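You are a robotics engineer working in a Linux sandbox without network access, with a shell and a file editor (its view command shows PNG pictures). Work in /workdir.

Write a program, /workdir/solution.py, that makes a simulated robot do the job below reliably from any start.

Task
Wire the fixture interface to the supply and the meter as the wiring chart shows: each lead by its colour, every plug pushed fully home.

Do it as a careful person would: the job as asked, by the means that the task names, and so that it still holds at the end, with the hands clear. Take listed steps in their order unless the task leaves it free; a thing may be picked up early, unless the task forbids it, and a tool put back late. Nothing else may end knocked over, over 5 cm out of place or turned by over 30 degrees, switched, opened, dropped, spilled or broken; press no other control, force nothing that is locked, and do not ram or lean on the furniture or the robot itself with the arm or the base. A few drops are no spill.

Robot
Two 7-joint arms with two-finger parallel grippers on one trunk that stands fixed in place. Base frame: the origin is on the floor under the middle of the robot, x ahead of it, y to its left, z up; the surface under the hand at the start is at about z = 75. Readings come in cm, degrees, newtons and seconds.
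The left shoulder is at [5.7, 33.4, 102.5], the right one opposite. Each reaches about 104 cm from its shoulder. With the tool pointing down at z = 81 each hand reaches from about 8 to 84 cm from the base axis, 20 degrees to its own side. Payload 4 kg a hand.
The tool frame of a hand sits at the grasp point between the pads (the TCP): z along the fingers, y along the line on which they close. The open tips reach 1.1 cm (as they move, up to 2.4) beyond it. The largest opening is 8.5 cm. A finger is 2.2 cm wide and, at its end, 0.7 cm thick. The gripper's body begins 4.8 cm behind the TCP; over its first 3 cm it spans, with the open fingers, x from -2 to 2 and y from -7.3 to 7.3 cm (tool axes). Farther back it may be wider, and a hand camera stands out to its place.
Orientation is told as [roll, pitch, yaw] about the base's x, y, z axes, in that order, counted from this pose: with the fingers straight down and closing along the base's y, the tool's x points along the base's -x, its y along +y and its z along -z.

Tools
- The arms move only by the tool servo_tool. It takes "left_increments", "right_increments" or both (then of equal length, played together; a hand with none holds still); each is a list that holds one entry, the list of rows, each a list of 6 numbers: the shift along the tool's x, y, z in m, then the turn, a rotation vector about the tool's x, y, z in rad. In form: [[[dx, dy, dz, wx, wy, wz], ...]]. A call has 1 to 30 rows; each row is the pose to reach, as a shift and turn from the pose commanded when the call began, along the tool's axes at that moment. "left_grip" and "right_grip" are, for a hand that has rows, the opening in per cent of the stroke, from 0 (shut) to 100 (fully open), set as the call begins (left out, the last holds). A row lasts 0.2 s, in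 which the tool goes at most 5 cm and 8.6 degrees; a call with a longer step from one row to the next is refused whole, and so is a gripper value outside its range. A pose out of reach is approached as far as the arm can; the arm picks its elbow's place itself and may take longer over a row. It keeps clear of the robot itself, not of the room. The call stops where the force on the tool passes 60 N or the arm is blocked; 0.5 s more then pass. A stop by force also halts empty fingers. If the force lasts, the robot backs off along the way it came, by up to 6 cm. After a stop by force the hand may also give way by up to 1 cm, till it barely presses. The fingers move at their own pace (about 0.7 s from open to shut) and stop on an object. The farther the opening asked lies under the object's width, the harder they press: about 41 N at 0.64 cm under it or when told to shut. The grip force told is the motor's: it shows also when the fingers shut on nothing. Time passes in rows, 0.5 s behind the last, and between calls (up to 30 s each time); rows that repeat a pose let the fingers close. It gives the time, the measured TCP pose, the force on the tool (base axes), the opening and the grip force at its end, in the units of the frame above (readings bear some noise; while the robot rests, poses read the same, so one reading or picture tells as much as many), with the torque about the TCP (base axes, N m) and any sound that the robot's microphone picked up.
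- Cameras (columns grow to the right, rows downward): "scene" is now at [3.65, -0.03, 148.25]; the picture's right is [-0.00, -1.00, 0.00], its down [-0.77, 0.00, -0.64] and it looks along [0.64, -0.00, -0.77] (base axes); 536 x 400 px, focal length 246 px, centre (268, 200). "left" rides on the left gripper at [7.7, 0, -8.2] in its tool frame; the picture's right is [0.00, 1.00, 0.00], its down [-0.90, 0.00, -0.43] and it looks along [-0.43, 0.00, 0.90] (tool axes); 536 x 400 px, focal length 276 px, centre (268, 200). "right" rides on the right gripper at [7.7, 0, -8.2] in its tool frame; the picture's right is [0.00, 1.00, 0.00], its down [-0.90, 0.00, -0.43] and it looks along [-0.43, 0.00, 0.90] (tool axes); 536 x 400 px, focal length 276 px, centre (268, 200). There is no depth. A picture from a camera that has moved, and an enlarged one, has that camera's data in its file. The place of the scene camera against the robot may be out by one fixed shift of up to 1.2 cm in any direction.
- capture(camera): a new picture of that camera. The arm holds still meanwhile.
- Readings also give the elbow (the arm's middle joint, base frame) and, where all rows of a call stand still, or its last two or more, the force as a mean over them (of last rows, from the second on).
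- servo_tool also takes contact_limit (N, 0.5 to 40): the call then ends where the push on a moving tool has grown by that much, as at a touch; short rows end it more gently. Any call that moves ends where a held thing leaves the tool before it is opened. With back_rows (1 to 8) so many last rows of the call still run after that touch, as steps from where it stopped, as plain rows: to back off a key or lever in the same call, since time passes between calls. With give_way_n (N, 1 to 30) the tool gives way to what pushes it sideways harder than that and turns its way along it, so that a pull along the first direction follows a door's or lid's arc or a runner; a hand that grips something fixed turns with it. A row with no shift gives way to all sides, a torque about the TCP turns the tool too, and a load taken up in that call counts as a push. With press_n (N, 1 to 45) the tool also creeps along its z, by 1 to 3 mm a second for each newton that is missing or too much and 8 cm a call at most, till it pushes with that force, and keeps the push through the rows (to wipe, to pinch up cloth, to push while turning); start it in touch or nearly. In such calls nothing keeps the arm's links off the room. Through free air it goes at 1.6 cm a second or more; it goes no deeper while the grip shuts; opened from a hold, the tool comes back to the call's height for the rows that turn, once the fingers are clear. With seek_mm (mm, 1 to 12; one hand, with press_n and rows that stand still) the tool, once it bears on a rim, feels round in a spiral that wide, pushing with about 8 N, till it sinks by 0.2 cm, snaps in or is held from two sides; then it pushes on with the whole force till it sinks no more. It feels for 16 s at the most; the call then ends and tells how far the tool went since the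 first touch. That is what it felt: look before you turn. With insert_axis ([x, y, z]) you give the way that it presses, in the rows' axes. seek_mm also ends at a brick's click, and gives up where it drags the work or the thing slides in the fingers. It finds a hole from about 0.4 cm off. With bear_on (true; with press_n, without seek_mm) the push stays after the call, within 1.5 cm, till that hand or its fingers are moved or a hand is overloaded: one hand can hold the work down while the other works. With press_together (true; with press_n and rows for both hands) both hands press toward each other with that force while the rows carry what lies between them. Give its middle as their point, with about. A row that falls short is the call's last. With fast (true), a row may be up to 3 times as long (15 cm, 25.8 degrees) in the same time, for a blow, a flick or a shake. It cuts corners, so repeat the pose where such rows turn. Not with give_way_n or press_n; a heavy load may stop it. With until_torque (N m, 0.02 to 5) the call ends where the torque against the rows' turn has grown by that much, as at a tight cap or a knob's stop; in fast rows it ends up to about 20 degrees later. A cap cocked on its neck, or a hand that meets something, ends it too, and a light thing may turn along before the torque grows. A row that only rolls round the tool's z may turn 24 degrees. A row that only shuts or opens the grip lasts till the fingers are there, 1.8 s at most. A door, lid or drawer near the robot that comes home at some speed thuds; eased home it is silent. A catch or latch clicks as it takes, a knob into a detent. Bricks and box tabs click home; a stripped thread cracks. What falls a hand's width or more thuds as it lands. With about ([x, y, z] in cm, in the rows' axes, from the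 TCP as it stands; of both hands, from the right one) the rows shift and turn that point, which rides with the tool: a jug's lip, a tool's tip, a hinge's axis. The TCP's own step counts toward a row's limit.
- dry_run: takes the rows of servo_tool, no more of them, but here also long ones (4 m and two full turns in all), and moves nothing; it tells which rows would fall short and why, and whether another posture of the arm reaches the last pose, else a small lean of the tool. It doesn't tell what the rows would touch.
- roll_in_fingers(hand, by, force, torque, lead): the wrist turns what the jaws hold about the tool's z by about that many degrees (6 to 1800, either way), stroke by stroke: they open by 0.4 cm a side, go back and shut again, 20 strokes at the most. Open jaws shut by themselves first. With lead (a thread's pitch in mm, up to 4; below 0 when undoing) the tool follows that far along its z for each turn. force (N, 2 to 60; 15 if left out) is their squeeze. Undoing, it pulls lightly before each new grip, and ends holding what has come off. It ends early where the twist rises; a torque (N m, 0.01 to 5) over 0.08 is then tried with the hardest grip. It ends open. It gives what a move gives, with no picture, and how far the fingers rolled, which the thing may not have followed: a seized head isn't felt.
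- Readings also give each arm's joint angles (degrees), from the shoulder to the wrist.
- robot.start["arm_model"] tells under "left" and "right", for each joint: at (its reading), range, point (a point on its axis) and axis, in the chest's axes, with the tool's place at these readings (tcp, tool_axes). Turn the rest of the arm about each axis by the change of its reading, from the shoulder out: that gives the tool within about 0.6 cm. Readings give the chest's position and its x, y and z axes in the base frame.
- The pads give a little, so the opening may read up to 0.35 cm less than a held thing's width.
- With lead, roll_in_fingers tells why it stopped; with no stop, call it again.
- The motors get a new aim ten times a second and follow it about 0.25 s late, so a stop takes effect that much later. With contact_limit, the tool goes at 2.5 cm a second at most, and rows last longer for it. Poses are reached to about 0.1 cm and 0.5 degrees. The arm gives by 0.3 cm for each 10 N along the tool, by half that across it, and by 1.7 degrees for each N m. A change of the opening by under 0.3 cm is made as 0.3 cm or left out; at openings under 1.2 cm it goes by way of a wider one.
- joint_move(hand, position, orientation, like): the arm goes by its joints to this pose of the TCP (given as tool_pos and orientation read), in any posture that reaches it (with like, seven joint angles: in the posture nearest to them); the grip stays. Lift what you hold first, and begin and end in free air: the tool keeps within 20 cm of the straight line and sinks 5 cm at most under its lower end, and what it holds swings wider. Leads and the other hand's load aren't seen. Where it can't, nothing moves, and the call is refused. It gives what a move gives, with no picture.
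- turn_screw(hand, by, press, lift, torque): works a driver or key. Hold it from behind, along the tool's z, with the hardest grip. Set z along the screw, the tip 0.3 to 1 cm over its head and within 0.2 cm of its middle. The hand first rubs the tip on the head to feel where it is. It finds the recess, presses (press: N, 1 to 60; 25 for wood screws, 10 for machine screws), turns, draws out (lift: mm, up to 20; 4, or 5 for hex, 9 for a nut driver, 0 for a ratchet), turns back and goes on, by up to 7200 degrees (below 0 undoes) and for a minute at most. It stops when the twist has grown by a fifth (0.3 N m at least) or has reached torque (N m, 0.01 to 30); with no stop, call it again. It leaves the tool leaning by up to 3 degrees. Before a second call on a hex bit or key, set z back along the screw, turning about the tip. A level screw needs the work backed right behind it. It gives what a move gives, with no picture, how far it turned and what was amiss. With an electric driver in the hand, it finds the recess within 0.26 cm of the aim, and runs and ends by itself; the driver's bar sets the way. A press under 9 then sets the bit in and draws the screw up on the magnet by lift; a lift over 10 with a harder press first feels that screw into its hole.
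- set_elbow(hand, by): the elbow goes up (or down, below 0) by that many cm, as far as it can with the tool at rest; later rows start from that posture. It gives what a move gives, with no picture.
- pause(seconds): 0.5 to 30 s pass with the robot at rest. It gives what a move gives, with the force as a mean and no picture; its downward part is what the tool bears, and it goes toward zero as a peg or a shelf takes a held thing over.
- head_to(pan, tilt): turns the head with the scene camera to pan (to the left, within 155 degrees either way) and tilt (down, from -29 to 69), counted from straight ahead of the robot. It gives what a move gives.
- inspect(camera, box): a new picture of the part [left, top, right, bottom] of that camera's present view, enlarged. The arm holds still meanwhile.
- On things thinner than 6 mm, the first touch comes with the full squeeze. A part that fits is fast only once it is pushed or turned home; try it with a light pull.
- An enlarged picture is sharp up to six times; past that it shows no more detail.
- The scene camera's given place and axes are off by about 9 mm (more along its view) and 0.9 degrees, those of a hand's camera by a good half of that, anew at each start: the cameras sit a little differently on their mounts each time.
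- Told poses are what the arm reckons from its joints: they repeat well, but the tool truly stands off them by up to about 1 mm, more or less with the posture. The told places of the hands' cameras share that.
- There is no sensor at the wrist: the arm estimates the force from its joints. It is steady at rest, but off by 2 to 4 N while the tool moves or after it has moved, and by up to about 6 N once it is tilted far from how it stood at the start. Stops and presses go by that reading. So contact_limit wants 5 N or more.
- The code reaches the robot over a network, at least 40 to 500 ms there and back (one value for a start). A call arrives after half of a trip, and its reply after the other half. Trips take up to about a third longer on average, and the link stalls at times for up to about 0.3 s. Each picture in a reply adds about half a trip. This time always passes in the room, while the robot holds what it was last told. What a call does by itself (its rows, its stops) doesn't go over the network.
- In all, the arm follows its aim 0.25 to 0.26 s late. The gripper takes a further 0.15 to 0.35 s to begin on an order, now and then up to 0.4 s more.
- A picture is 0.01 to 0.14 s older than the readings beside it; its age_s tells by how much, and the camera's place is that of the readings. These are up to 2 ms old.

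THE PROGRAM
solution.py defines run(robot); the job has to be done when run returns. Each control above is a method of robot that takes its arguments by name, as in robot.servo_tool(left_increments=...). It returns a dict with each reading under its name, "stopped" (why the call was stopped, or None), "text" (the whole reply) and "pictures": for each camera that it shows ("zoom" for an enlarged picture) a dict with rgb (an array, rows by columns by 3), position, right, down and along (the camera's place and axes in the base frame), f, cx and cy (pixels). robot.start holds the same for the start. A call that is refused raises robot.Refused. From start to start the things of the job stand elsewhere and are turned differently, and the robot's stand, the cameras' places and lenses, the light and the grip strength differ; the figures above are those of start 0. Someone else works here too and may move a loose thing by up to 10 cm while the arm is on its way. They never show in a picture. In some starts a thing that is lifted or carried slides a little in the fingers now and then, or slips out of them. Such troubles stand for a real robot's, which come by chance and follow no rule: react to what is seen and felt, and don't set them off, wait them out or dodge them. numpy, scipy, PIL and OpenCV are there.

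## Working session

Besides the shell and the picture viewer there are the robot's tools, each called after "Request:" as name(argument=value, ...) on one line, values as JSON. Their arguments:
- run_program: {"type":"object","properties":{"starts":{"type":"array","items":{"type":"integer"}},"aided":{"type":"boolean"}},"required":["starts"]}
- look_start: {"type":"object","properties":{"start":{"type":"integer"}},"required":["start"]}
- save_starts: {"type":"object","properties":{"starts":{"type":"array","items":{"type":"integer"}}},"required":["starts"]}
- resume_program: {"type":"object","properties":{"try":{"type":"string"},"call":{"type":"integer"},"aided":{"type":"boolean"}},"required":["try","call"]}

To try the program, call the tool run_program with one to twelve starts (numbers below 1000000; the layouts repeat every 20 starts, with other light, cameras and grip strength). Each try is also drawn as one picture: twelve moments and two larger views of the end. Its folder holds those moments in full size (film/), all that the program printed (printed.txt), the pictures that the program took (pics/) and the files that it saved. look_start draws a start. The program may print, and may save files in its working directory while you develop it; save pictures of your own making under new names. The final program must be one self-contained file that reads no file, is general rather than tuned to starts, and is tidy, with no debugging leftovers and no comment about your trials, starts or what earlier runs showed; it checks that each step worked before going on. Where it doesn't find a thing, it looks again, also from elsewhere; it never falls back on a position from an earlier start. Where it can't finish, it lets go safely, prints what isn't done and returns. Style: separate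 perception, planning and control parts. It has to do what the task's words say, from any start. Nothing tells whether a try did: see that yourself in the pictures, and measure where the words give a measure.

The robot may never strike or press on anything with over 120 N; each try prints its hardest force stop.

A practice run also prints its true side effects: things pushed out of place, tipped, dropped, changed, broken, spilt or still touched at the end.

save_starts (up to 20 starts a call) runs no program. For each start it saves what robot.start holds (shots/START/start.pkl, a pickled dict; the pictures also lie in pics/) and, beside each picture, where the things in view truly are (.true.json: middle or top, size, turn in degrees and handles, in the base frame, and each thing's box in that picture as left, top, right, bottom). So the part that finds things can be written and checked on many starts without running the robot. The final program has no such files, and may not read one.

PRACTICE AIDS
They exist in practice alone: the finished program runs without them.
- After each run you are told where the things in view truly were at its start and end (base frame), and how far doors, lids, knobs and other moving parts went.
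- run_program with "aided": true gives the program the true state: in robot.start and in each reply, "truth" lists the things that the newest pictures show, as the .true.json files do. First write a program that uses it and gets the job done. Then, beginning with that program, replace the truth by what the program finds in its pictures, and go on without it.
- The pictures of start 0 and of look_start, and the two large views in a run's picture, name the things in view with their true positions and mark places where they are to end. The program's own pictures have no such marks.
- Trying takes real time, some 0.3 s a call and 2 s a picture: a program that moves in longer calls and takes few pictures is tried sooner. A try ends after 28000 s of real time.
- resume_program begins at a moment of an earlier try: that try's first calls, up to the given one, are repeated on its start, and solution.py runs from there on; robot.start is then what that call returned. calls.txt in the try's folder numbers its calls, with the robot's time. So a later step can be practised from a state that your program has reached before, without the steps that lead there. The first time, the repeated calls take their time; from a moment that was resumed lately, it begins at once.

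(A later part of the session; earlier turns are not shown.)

View /workdir/tmp/scenes0.png

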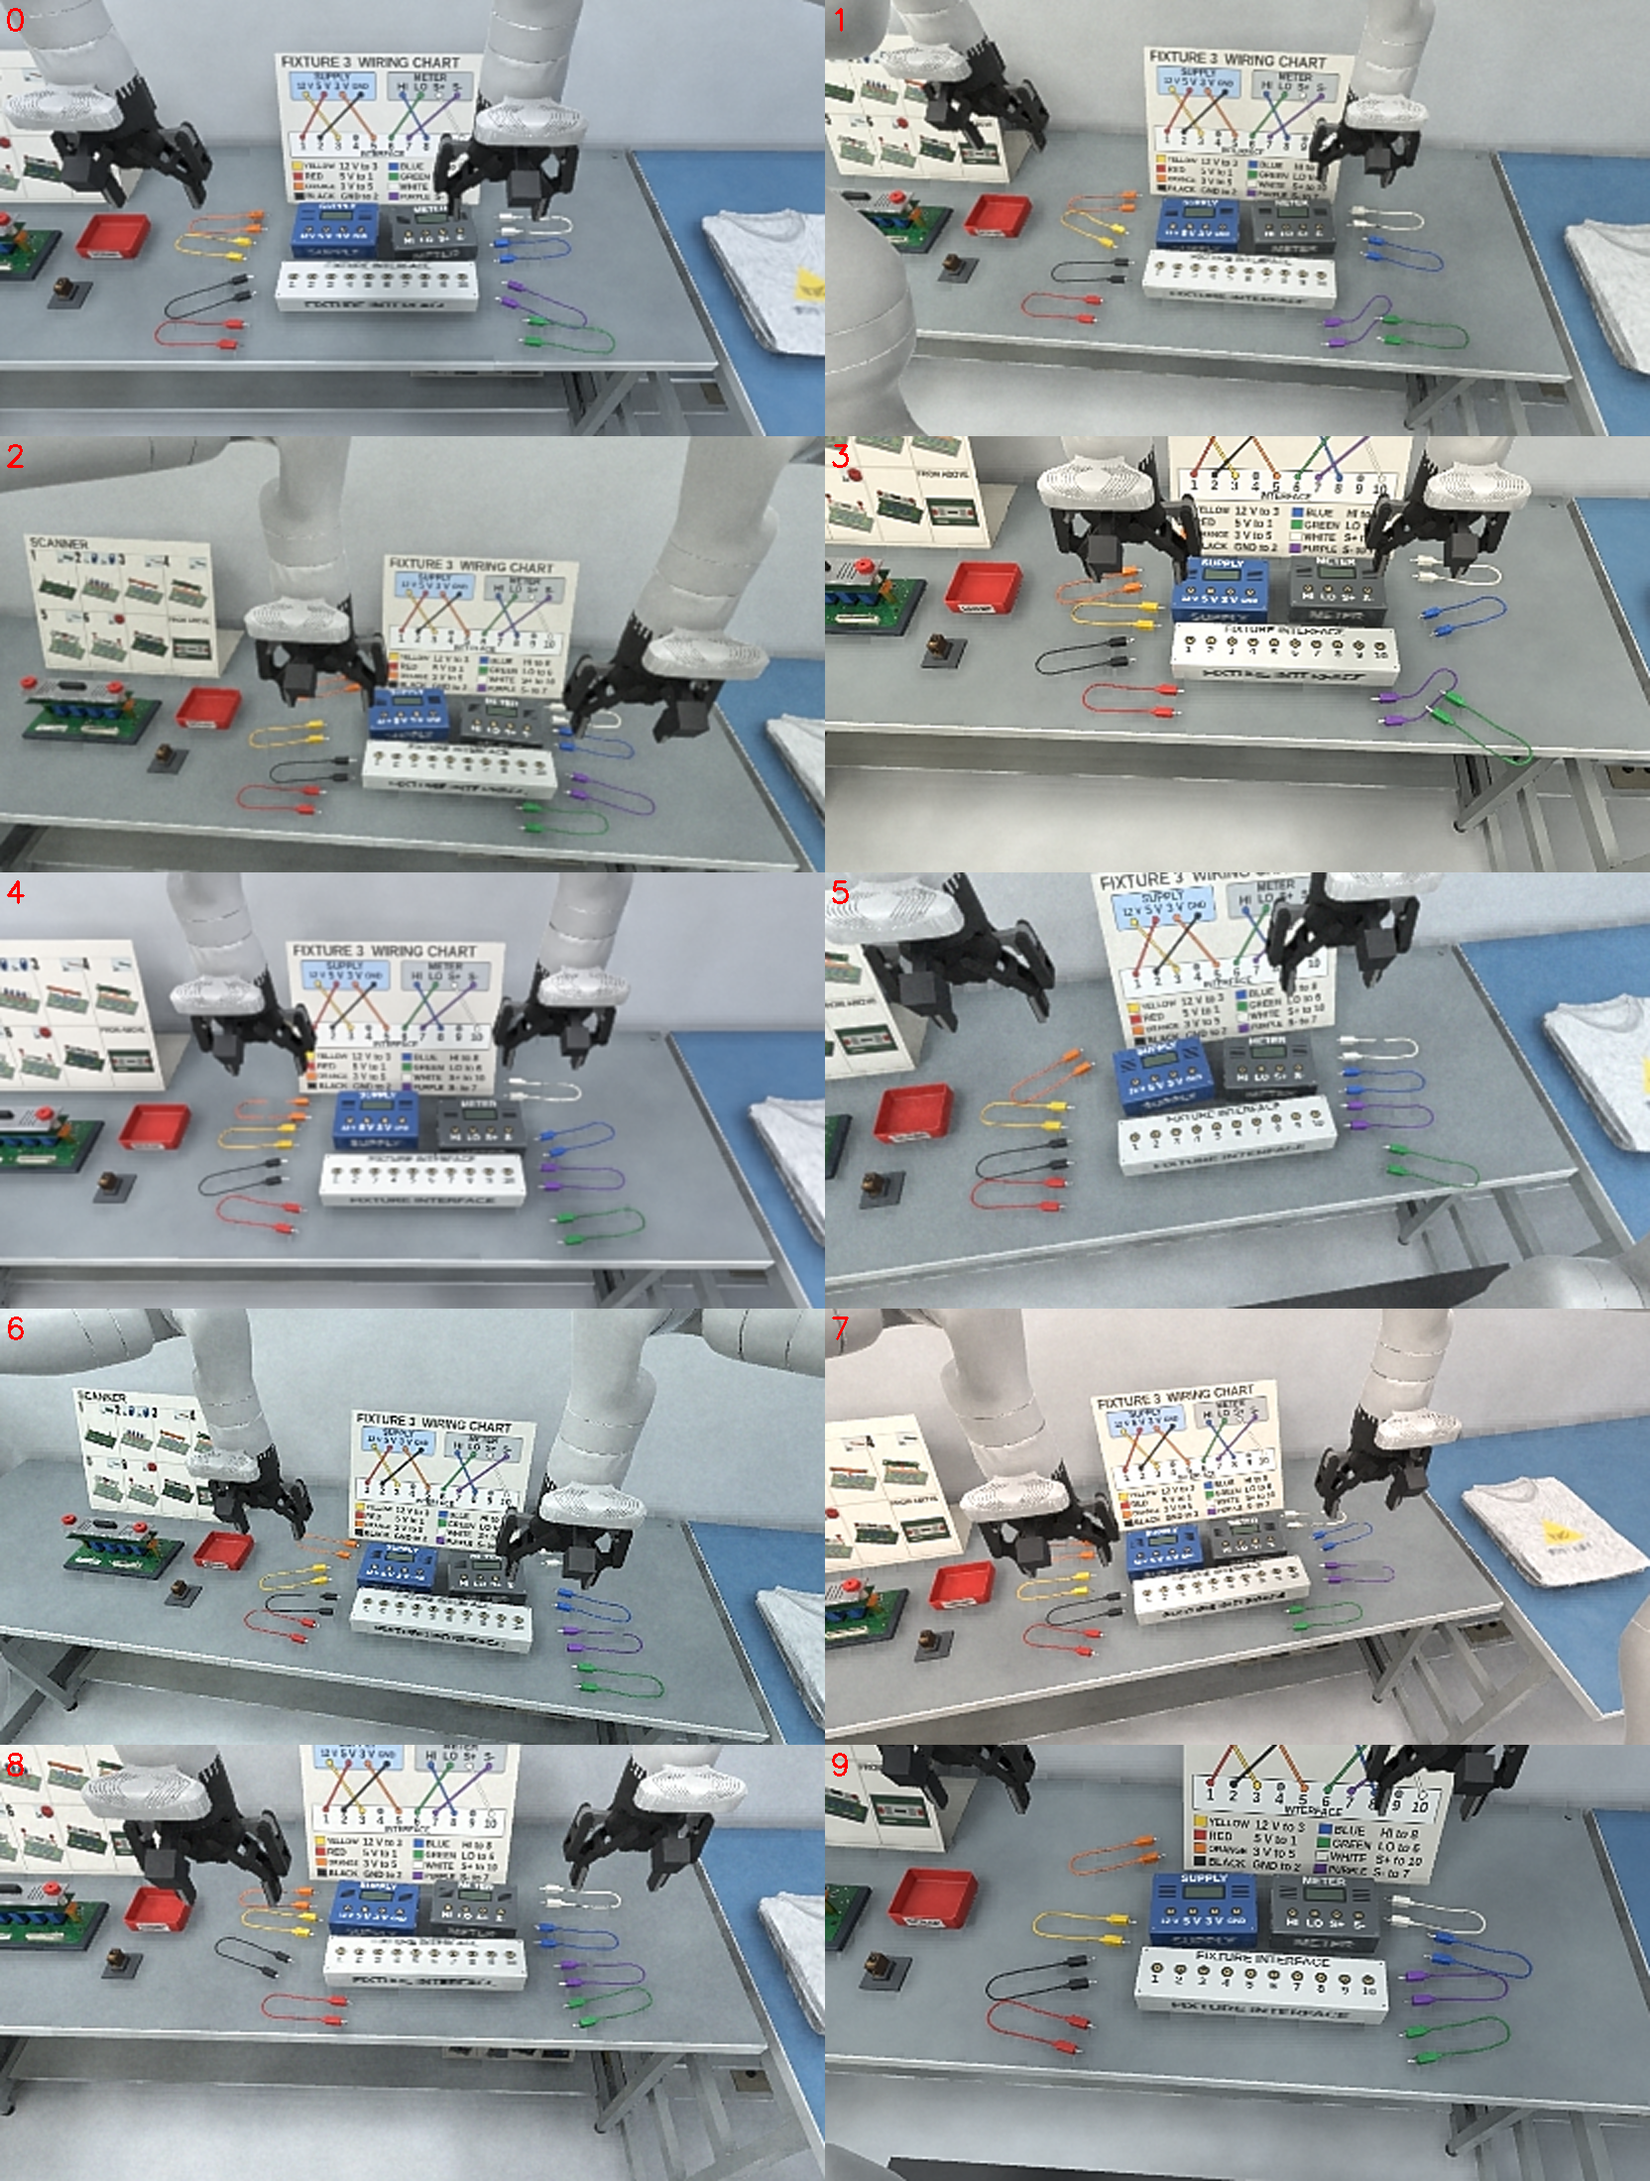

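View /workdir/tmp/scenes1.png

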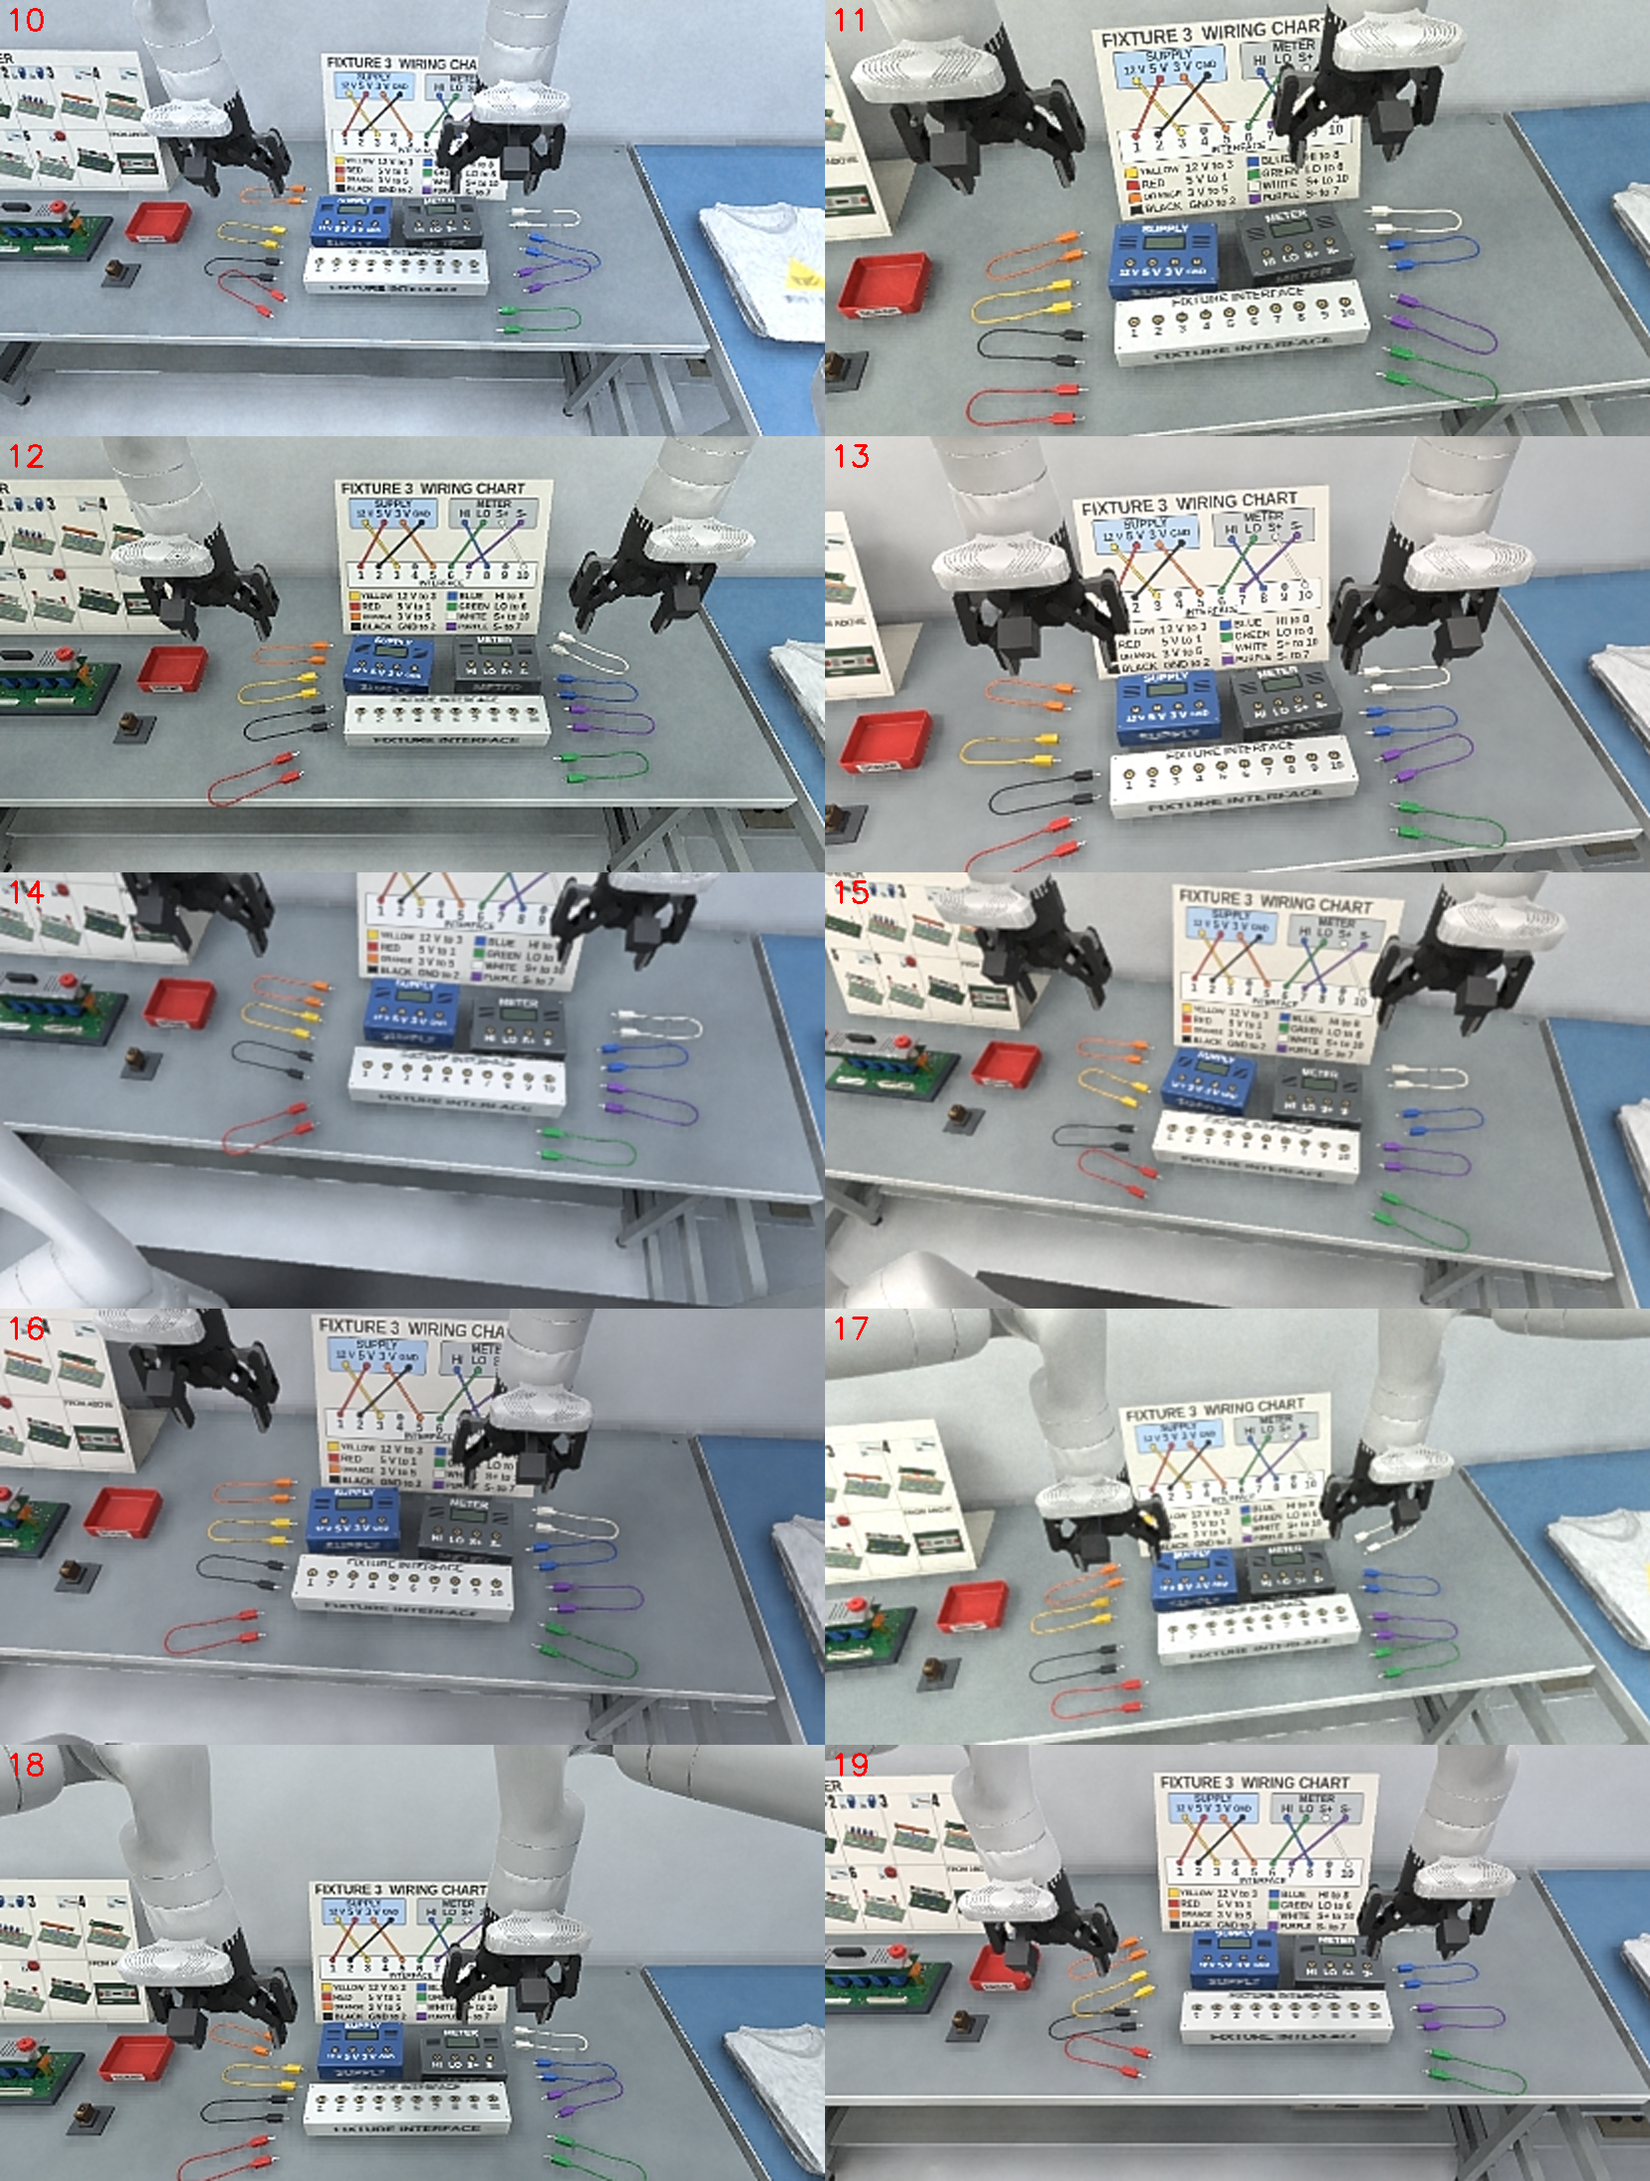

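```bash
cd /workdir; mkdir -p dev; cat > dev/base.py <<'E'
import numpy as np, cv2, pickle, time
from scipy.spatial.transform import Rotation as Rot
R0=np.diag([-1.,1.,-1.])
UP=np.array([0,0,1.])
def unit(v):
    v=np.asarray(v,float); return v/np.linalg.norm(v)
def frame(z,x):
    z=unit(z); x=unit(np.asarray(x,float)-z*np.dot(x,z)); return np.column_stack([x,np.cross(z,x),z])
class Bot:
    def __init__(s,robot):
        s.r=robot; s.last=dict(robot.start); s.n=0; s.log=[]
    def upd(s,rep,tag=''):
        s.last.update(rep); s.last['stopped']=rep.get('stopped'); return rep
    def pose(s,h):
        return np.array(s.last[h+'_tool_pos'],float), Rot.from_euler('xyz',s.last[h+'_orientation'],degrees=True).as_matrix()@R0
    def rows(s,h,way,step=4.0,turn=8.0):
        p0,Q0=s.pose(h); p,Q=p0,Q0; out=[]
        for p1,Q1 in way:
            p1=p if p1 is None else np.asarray(p1,float); Q1=Q if Q1 is None else Q1
            w=Rot.from_matrix(Q.T@Q1).as_rotvec()
            n=max(1,int(np.ceil(max(np.linalg.norm(p1-p)/step,np.degrees(np.linalg.norm(w))/turn))))
            for i in range(1,n+1):
                out.append((p+(p1-p)*i/n,Q@Rot.from_rotvec(w*i/n).as_matrix()))
            p,Q=p1,Q1
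        return out
    def rel(s,base,poses):
        p0,Q0=base
        return [[float(v) for v in np.r_[Q0.T@(p-p0)/100,Rot.from_matrix(Q0.T@Q).as_rotvec()]] for p,Q in poses]
    def go(s,h,way,grip=None,step=4.0,turn=8.0,hold=0,**kw):
        poses=s.rows(h,way,step,turn); poses+= [poses[-1]]*hold
        base=s.pose(h)
        while poses:
            part,poses=poses[:30],poses[30:]
            a={h+'_increments':[s.rel(base,part)]}
            if grip is not None: a[h+'_grip']=grip
            t=time.time()
            rep=s.upd(s.r.servo_tool(**a,**kw)); base=part[-1]
            print('GO',h,len(part),'t',rep['time'],rep[h+'_tool_pos'],rep[h+'_orientation'],'F',rep[h+'_force'],'w',rep[h+'_width'],rep[h+'_gripper_force'],rep['stopped'],list(rep.get('pictures',{})),'J',rep[h+'_joint angles'],'real %.1f'%(time.time()-t))
            if rep['stopped']: print(rep['text']); break
        return rep
    def save(s,name,pic):
        pickle.dump(dict(pic=pic,read={k:v for k,v in s.last.items() if k not in('pictures','arm_model')}),open(name+'.pkl','wb'))
        cv2.imwrite(name+'.png',pic['rgb'][...,::-1])
    def cap(s,c,name=None):
        t=time.time(); rep=s.upd(s.r.capture(camera=c)); pic=rep['pictures'][c]
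        print('CAP',c,name,'t',rep.get('time'),'real %.1f'%(time.time()-t))
        if name: s.save(name,pic)
        return pic
    def zoom(s,c,box,name=None):
        t=time.time(); rep=s.upd(s.r.inspect(camera=c,box=[int(v) for v in box])); pic=rep['pictures']['zoom']
        print('ZOOM',c,name,box,pic['rgb'].shape,pic['f'],pic['cx'],pic['cy'],'t',rep.get('time'),'real %.1f'%(time.time()-t))
        if name: s.save(name,pic)
        return pic
def proj(pic,P):
    d=np.asarray(P,float)-pic['position']; z=d@pic['along']
    return np.stack([pic['cx']+pic['f']*(d@pic['right'])/z,pic['cy']+pic['f']*(d@pic['down'])/z],-1)
E
cat > dev/e1.py <<'E'
def run(robot):
    b=Bot(robot)
    rep=b.go('right',[([40,-35,110],R0)])
    print(rep['text'], list(rep))
    b.zoom('scene',[196,80,316,170],'chart')
    b.zoom('scene',[190,150,320,230],'boxes')
    b.go('left',[([62,14,95],R0)])
    b.cap('left','l1'); b.zoom('left',[134,100,402,300],'l1z')
    b.go('left',[([62,-2,95],R0)])
    b.cap('left','l2'); b.zoom('left',[134,100,402,300],'l2z')
    b.go('left',[([50,32,95],R0),([50,32,84],R0)])
    b.cap('left','l3'); b.zoom('left',[134,100,402,300],'l3z')
    yaw=np.radians(177); a=np.array([np.sin(yaw),np.cos(yaw)*1,0]); a=np.array([-np.sin(yaw),np.cos(yaw),0])
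    print(a)
    th=np.radians(60)
    Q=frame(a*np.sin(th)-UP*np.cos(th),UP)
    c=np.array([47.6,29.2,75.65])-a*0.8
    b.go('left',[([50,32,90],R0),(c+[0,0,8],Q)],grip=35)
    b.cap('left','l4'); b.cap('scene','s4')
    g=c-Q[:,2]*0.6+[0,0,1.0]
    b.go('left',[(g+[0,0,2],Q)])
    b.cap('left','l5')
    b.go('left',[(g-[0,0,1],Q)],step=0.3,contact_limit=6)
    b.cap('left','l6'); b.zoom('scene',[120,190,220,265],'s6')
    p,_=b.pose('left')
    b.go('left',[(p+[0,0,0.3],Q)])
    b.go('left',[(None,None)],grip=0,hold=5)
    b.cap('left','l7'); b.zoom('left',[134,150,402,350],'l7z')
    b.go('left',[(p+[0,0,8],Q)],step=2)
    b.zoom('scene',[110,160,230,250],'s8')
    Q2=frame(np.array([np.cos(th),0,-np.sin(th)]),-UP)
    b.go('left',[(p+[0,0,30],Q),([52,15,108],Q2)],step=2)
    b.cap('scene','s9'); b.cap('left','l9')
    Qr=frame([0.3,1,-0.2],UP)
    b.go('right',[([45,-10,92],Qr)])
    b.cap('right','r9')
    b.cap('right','r9b')
    b.cap('scene','s10')
E
cat dev/base.py dev/e1.py > solution.py
```

```text
(no output)
```

Request:
run_program(starts=[0])

```text
start 0: the program ran to its end; ended at 42 s after 33 calls; force stops 0; side effects: patch red a is still touched; picture: runs/002_start0/film.png
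truly, at the start (base frame, cm): yellow patch lead middle [71.4, 40.5, 75.3]; yellow patch plug middle [67.6, 32.4, 75.6], turned 169.0 degrees; yellow patch plug middle [71.8, 31.6, 75.6], turned 169.0 degrees; red patch lead middle [50.2, 37.8, 75.3]; red patch plug middle [47.6, 29.2, 75.6], turned 177.0 degrees; red patch plug middle [51.8, 29.0, 75.6], turned 177.0 degrees; orange patch lead middle [77.1, 39.1, 75.3]; orange patch plug middle [75.6, 30.3, 75.6], turned -176.0 degrees; orange patch plug middle [79.8, 30.6, 75.6], turned -176.0 degrees; black patch lead middle [57.0, 37.7, 75.3]; black patch plug middle [58.2, 28.9, 75.6], turned -159.0 degrees; black patch plug middle [62.1, 30.4, 75.6], turned -159.0 degrees; blue patch lead middle [70.7, -29.2, 75.3]; blue patch plug middle [67.5, -20.8, 75.6], turned 7.0 degrees; blue patch plug middle [71.6, -20.3, 75.6], turned 7.0 degrees; green patch lead middle [49.1, -32.2, 75.4]
truly, at the end (base frame, cm): yellow patch lead middle [71.4, 40.5, 75.3]; yellow patch plug middle [67.6, 32.4, 75.6], turned 169.0 degrees; yellow patch plug middle [71.8, 31.6, 75.6], turned 169.0 degrees; red patch lead middle [56.0, 16.3, 100.6]; red patch plug middle [53.8, 15.1, 106.7], turned 91.0 degrees; red patch plug middle [56.1, 15.2, 85.8], turned -84.0 degrees; orange patch lead middle [77.1, 39.1, 75.3]; orange patch plug middle [75.6, 30.3, 75.6], turned -176.0 degrees; orange patch plug middle [79.8, 30.6, 75.6], turned -176.0 degrees; black patch lead middle [57.0, 37.7, 75.3]; black patch plug middle [58.2, 28.9, 75.6], turned -159.0 degrees; black patch plug middle [62.1, 30.4, 75.6], turned -159.0 degrees; blue patch lead middle [70.7, -29.2, 75.3]; blue patch plug middle [67.5, -20.8, 75.6], turned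 7.0 degrees; blue patch plug middle [71.6, -20.3, 75.6], turned 7.0 degrees; green patch lead middle [49.1, -32.2, 75.4]
al 0.3
CAP left l5 t None real 0.3
GO left 11 t 22.1 [47.64, 30.46, 77.09] [-0.1, 60.2, 87.0] F [0.0, -0.5, 2.6] w 2.96 0.0 stopped in row 10 (left hand): the force on the tool changed by as much as was asked; the commanded pose now lies on the row's line, as far along as the tool got [] J [-56.9, 75.9, -47.2, 93.7, -5.5, 54.7, 123.2] real 0.8
time: 22.1
left_tool_pos: [47.64, 30.46, 77.09]
left_orientation: [-0.1, 60.2, 87.0]
left_force: [0.0, -0.5, 2.6]
left_torque: [0.22, -0.23, 0.14]
left_width: 2.96
left_gripper_force: 0.0
left_joint angles: [-56.9, 75.9, -47.2, 93.7, -5.5, 54.7, 123.2]
left_elbow: [27.6, 67.48, 113.18]
right_tool_pos: [39.99, -34.97, 110.01]
right_orientation: [0.0, 0.0, 0.0]
right_force: [-2.0, -1.5, -1.4]
right_torque: [0.22, -0.22, 0.0]
right_width: 8.53
right_gripper_force: 0.1
right_joint angles: [-53.1, 8.8, -57.3, 91.2, 7.4, 84.1, 175.3]
right_elbow: [8.88, -38.2, 144.1]
left joints allow a turn about the tool's z of: [110.0, -350.0]
chest position: [0.01, -0.01, 102.5]
chest axes: [[1.0, 0.0, 0.0], [0.0, 1.0, 0.0], [0.0, 0.0, 1.0]]
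head pan, tilt: [-0.2, 50.3]
stopped in row 10 (left hand): the force on the tool changed by as much as was asked; the commanded pose now lies on the row's line, as far along as the tool got
CAP left l6 t None real 0.4
ZOOM scene s6 [120, 190, 220, 265] (400, 536, 3) 1311.8 790.7 53.3 t None real 0.4
GO left 1 t 23.6 [47.65, 30.46, 77.36] [-0.2, 59.6, 86.9] F [-0.5, -0.1, -0.1] w 2.96 0.0 None [] J [-56.8, 75.2, -47.2, 94.0, -5.4, 54.5, 122.8] real 0.3
GO left 6 t 26.1 [47.65, 30.48, 77.36] [-0.2, 59.6, 86.9] F [-0.3, 0.1, -0.2] w 1.27 40.1 None [] J [-56.8, 75.2, -47.2, 94.0, -5.4, 54.5, 122.8] real 1.0
CAP left l7 t None real 0.5
ZOOM left l7z [134, 150, 402, 350] (400, 536, 3) 551.6 268.0 100.0 t None real 0.4
GO left 4 t 29.1 [47.65, 30.53, 85.05] [-0.1, 60.2, 86.6] F [-0.4, 1.7, 0.0] w 1.27 40.2 None [] J [-58.5, 67.4, -51.4, 95.2, -8.5, 59.7, 118.7] real 1.5
ZOOM scene s8 [110, 160, 230, 250] (400, 536, 3) 1093.2 703.6 177.8 t None real 0.6
GO left 27 t 36.2 [52.09, 15.08, 108.04] [-0.1, -29.7, 0.3] F [0.9, 0.7, 0.0] w 1.33 40.9 None [] J [-19.9, 16.7, -63.9, 98.1, 41.3, 56.5, 121.7] real 5.2
CAP scene s9 t None real 0.6
CAP left l9 t None real 0.5
GO right 16 t 41.4 [45.02, -10.02, 92.0] [0.3, 79.2, -106.5] F [-2.2, -0.3, 0.6] w 8.53 0.0 None [] J [-58.1, 94.3, -79.4, 131.0, -74.5, -5.7, 174.7] real 3.6
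CAP right r9 t None real 1.1
CAP right r9b t None real 0.5
CAP scene s10 t None real 0.5
```

View /workdir/runs/002_start0/film.png

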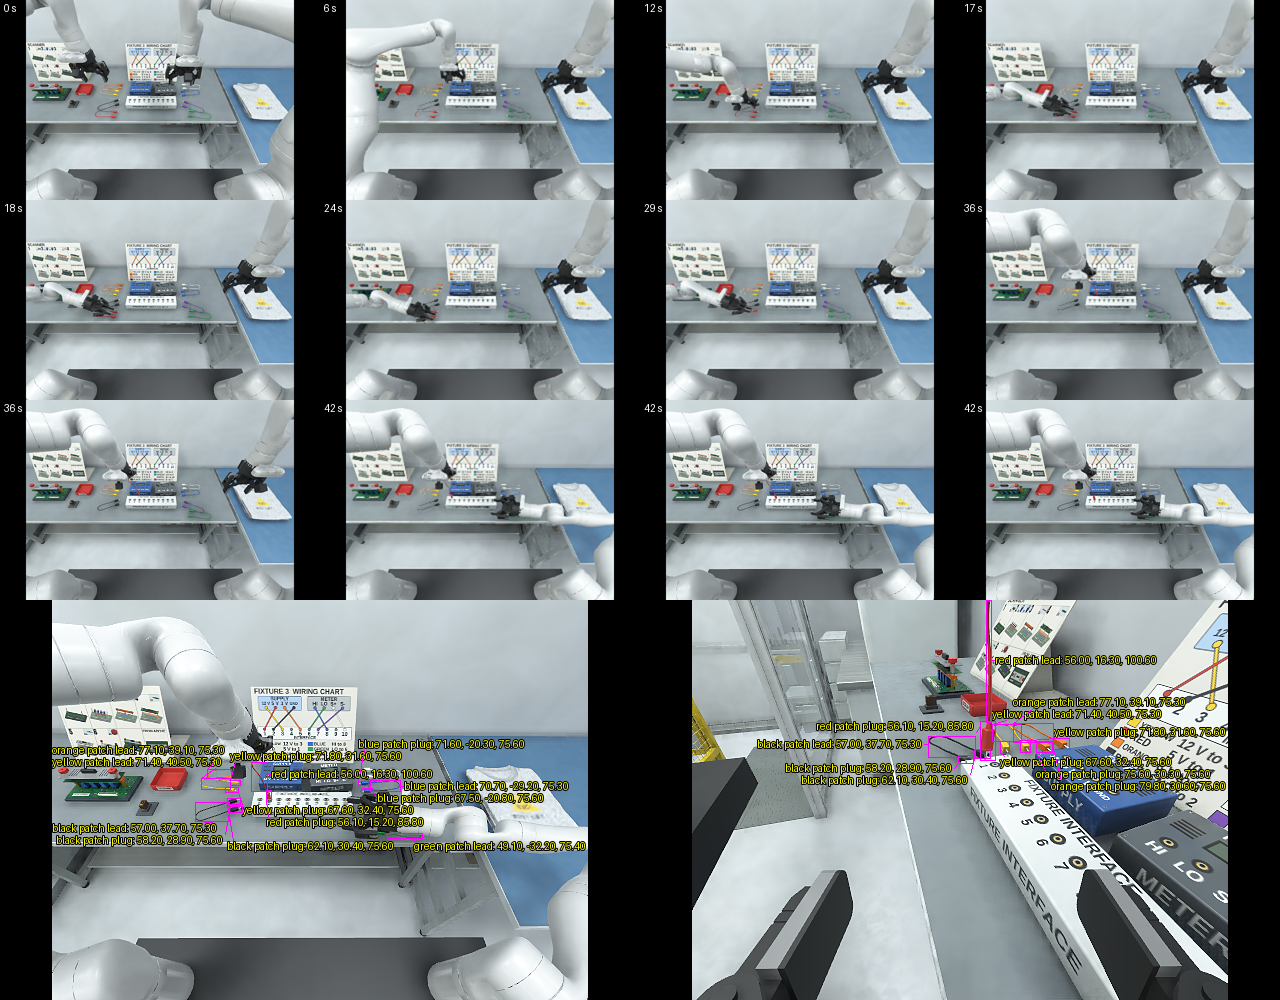

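```bash
cd /workdir; ls -R runs/002_start0 | head -100 | tr '\n' ' '; head -50 runs/002_start0/printed.txt; head runs/002_start0/calls.txt
```

```text
runs/002_start0: boxes.pkl boxes.png calls.txt chart.pkl chart.png film film.png l1.pkl l1.png l1z.pkl l1z.png l2.pkl l2.png l2z.pkl l2z.png l3.pkl l3.png l3z.pkl l3z.png l4.pkl l4.png l5.pkl l5.png l6.pkl l6.png l7.pkl l7.png l7z.pkl l7z.png l9.pkl l9.png pics printed.txt r9.pkl r9.png r9b.pkl r9b.png s10.pkl s10.png s4.pkl s4.png s6.pkl s6.png s8.pkl s8.png s9.pkl s9.png solution.py  runs/002_start0/film: 00_0s.png 01_6s.png 02_12s.png 03_17s.png 04_18s.png 05_24s.png 06_29s.png 07_36s.png 08_36s.png 09_42s.png 10_42s.png 11_42s.png  runs/002_start0/pics: 000_left.json 000_left.png 000_right.json 000_right.png 000_scene.json 000_scene.png 002_zoom.json 002_zoom.png 003_zoom.json 003_zoom.png 006_left.json 006_left.png 007_zoom.json 007_zoom.png 009_left.json 009_left.png 010_zoom.json 010_zoom.png 013_left.json 013_left.png 014_zoom.json 014_zoom.png 017_left.json 017_left.png 018_scene.json 018_scene.png 020_left.json 020_left.png 022_left.json 022_left.png 023_zoom.json 023_zoom.png 027_left.json 027_left.png 028_zoom.json GO right 6 t 2.4 [39.98, -34.96, 110.01] [0.1, 0.0, 0.0] F [0.4, -0.8, -1.0] w 8.53 0.1 None [] J [-53.3, 8.8, -57.5, 91.3, 7.3, 84.0, 175.4] real 0.8
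time: 2.4
left_tool_pos: [46.67, 27.86, 110.17]
left_orientation: [0.0, -0.1, 0.0]
left_force: [-0.2, 0.3, 0.0]
left_torque: [-0.01, -0.09, -0.01]
left_width: 8.53
left_gripper_force: 0.0
left_joint angles: [-34.8, 24.1, -64.9, 79.7, 21.8, 89.5, 151.8]
left_elbow: [19.18, 43.29, 141.11]
right_tool_pos: [39.98, -34.96, 110.01]
right_orientation: [0.1, 0.0, 0.0]
right_force: [0.4, -0.8, -1.0]
right_torque: [0.13, 0.17, 0.03]
right_width: 8.53
right_gripper_force: 0.1
right_joint angles: [-53.3, 8.8, -57.5, 91.3, 7.3, 84.0, 175.4]
right_elbow: [8.8, -38.2, 144.09]
right joints allow a turn about the tool's z of: [350.0, 0.0]
chest position: [0.01, -0.01, 102.5]
chest axes: [[1.0, 0.0, 0.0], [0.0, 1.0, 0.0], [0.0, 0.0, 1.0]]
head pan, tilt: [-0.2, 50.3] ['stopped', 'text', 'time', 'left_tool_pos', 'left_orientation', 'left_force', 'left_torque', 'left_width', 'left_gripper_force', 'left_joint angles', 'left_elbow', 'right_tool_pos', 'right_orientation', 'right_force', 'right_torque', 'right_width', 'right_gripper_force', 'right_joint angles', 'right_elbow', "right joints allow a turn about the tool's z of", 'chest position', 'chest axes', 'head pan, tilt', 'pictures']
ZOOM scene chart [196, 80, 316, 170] (400, 536, 3) 1093.2 321.3 533.3 t None real 0.5
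ZOOM scene boxes [190, 150, 320, 230] (400, 536, 3) 1014.1 321.6 241.2 t None real 0.7
GO left 7 t 6.0 [61.99, 14.03, 95.04] [0.1, -0.2, 0.0] F [-0.8, 1.1, 0.7] w 8.53 0.1 None [] J [-1.6, 51.3, -50.4, 59.8, 37.4, 83.3, 139.5] real 0.8
CAP left l1 t None real 0.4
ZOOM left l1z [134, 100, 402, 300] (400, 536, 3) 551.6 268.0 200.0 t None real 0.4
GO left 5 t 8.5 [61.96, -2.02, 95.05] [0.1, 0.0, 0.0] F [-0.1, 1.4, -0.1] w 8.53 0.0 None [] J [21.2, 60.5, -45.6, 34.4, 38.6, 93.7, 135.0] real 0.6
CAP left l2 t None real 0.3
ZOOM left l2z [134, 100, 402, 300] (400, 536, 3) 551.6 268.0 200.0 t None real 0.3
GO left 13 t 12.3 [50.0, 32.02, 83.95] [-0.1, 0.2, 0.0] F [-0.4, -0.4, 1.2] w 8.53 0.1 None [] J [-31.3, 44.3, -51.7, 103.2, 42.3, 54.3, 141.0] real 1.0
CAP left l3 t None real 0.5
ZOOM left l3z [134, 100, 402, 300] (400, 536, 3) 551.6 268.0 200.0 t None real 0.3
[-0.05233596 -0.99862953  0.        ]
GO left 15 t 17.4 [47.72, 29.93, 83.55] [0.3, 59.9, 87.1] F [0.4, 0.2, 2.1] w 2.96 0.1 None [] J [-57.4, 68.5, -50.2, 95.7, -8.6, 57.8, 119.5] real 1.3
CAP left l4 t None real 0.5
CAP scene s4 t None real 0.3
GO left 2 t 19.1 [47.63, 30.46, 78.96] [-0.4, 60.2, 86.8] F [-0.6, -1.4, 2.8] w 2.96 0.1 None [] J [-57.3, 73.8, -48.0, 94.5, -6.3, 55.4, 122.4] real 0.3
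CAP left l5 t None real 0.3
GO left 11 t 22.1 [47.64, 30.46, 77.09] [-0.1, 60.2, 87.0] F [0.0, -0.5, 2.6] w 2.96 0.0 stopped in row 10 (left hand): the force on the tool changed by as much as was asked; the commanded pose now lies on the row's line, as far along as the tool got [] J [-56.9, 75.9, -47.2, 93.7, -5.5, 54.7, 123.2] real 0.8
time: 22.1
left_tool_pos: [47.64, 30.46, 77.09]
left_orientation: [-0.1, 60.2, 87.0]
left_force: [0.0, -0.5, 2.6]
left_torque: [0.22, -0.23, 0.14]
left_width: 2.96
left_gripper_force: 0.0
left_joint angles: [-56.9, 75.9, -47.2, 93.7, -5.5, 54.7, 123.2]
left_elbow: [27.6, 67.48, 113.18]
right_tool_pos: [39.99, -34.97, 110.01]
1 2.4 s servo_tool
2 2.7 s inspect
3 3.0 s inspect
4 6.0 s servo_tool
5 6.2 s capture
6 6.5 s inspect
7 8.5 s servo_tool
8 8.7 s capture
9 9.0 s inspect
10 12.3 s servo_tool
```

```bash
cd /workdir; cat > dev/m.py <<'E'
import sys, cv2, numpy as np
# usage: m.py out cols scale files...
out=sys.argv[1]; cols=int(sys.argv[2]); sc=float(sys.argv[3]); ims=[]
for f in sys.argv[4:]:
    im=cv2.imread(f)
    if im is None: print('missing',f); continue
    k=sc*min(536/im.shape[1],400/im.shape[0]) if (im.shape[1]>536 or im.shape[0]>400) else sc
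    im=cv2.resize(im,None,fx=k,fy=k,interpolation=cv2.INTER_AREA if k<1 else cv2.INTER_CUBIC)
    cv2.putText(im,f.split('/')[-1][:-4],(3,14),0,0.5,(0,0,255),1); ims.append(im)
H=max(i.shape[0] for i in ims); W=max(i.shape[1] for i in ims)
rows=(len(ims)+cols-1)//cols; M=np.zeros((rows*H,cols*W,3),np.uint8)
for k,im in enumerate(ims): M[k//cols*H:k//cols*H+im.shape[0],k%cols*W:k%cols*W+im.shape[1]]=im
cv2.imwrite(out,M)
E
cd runs/002_start0; python3 ../../dev/m.py ../../tmp/a.png 3 1 chart.png boxes.png l1.png l1z.png l2.png l2z.png l3.png l3z.png l4.png l5.png l7.png l7z.png s6.png s8.png l9.png
```

```text
(no output)
```

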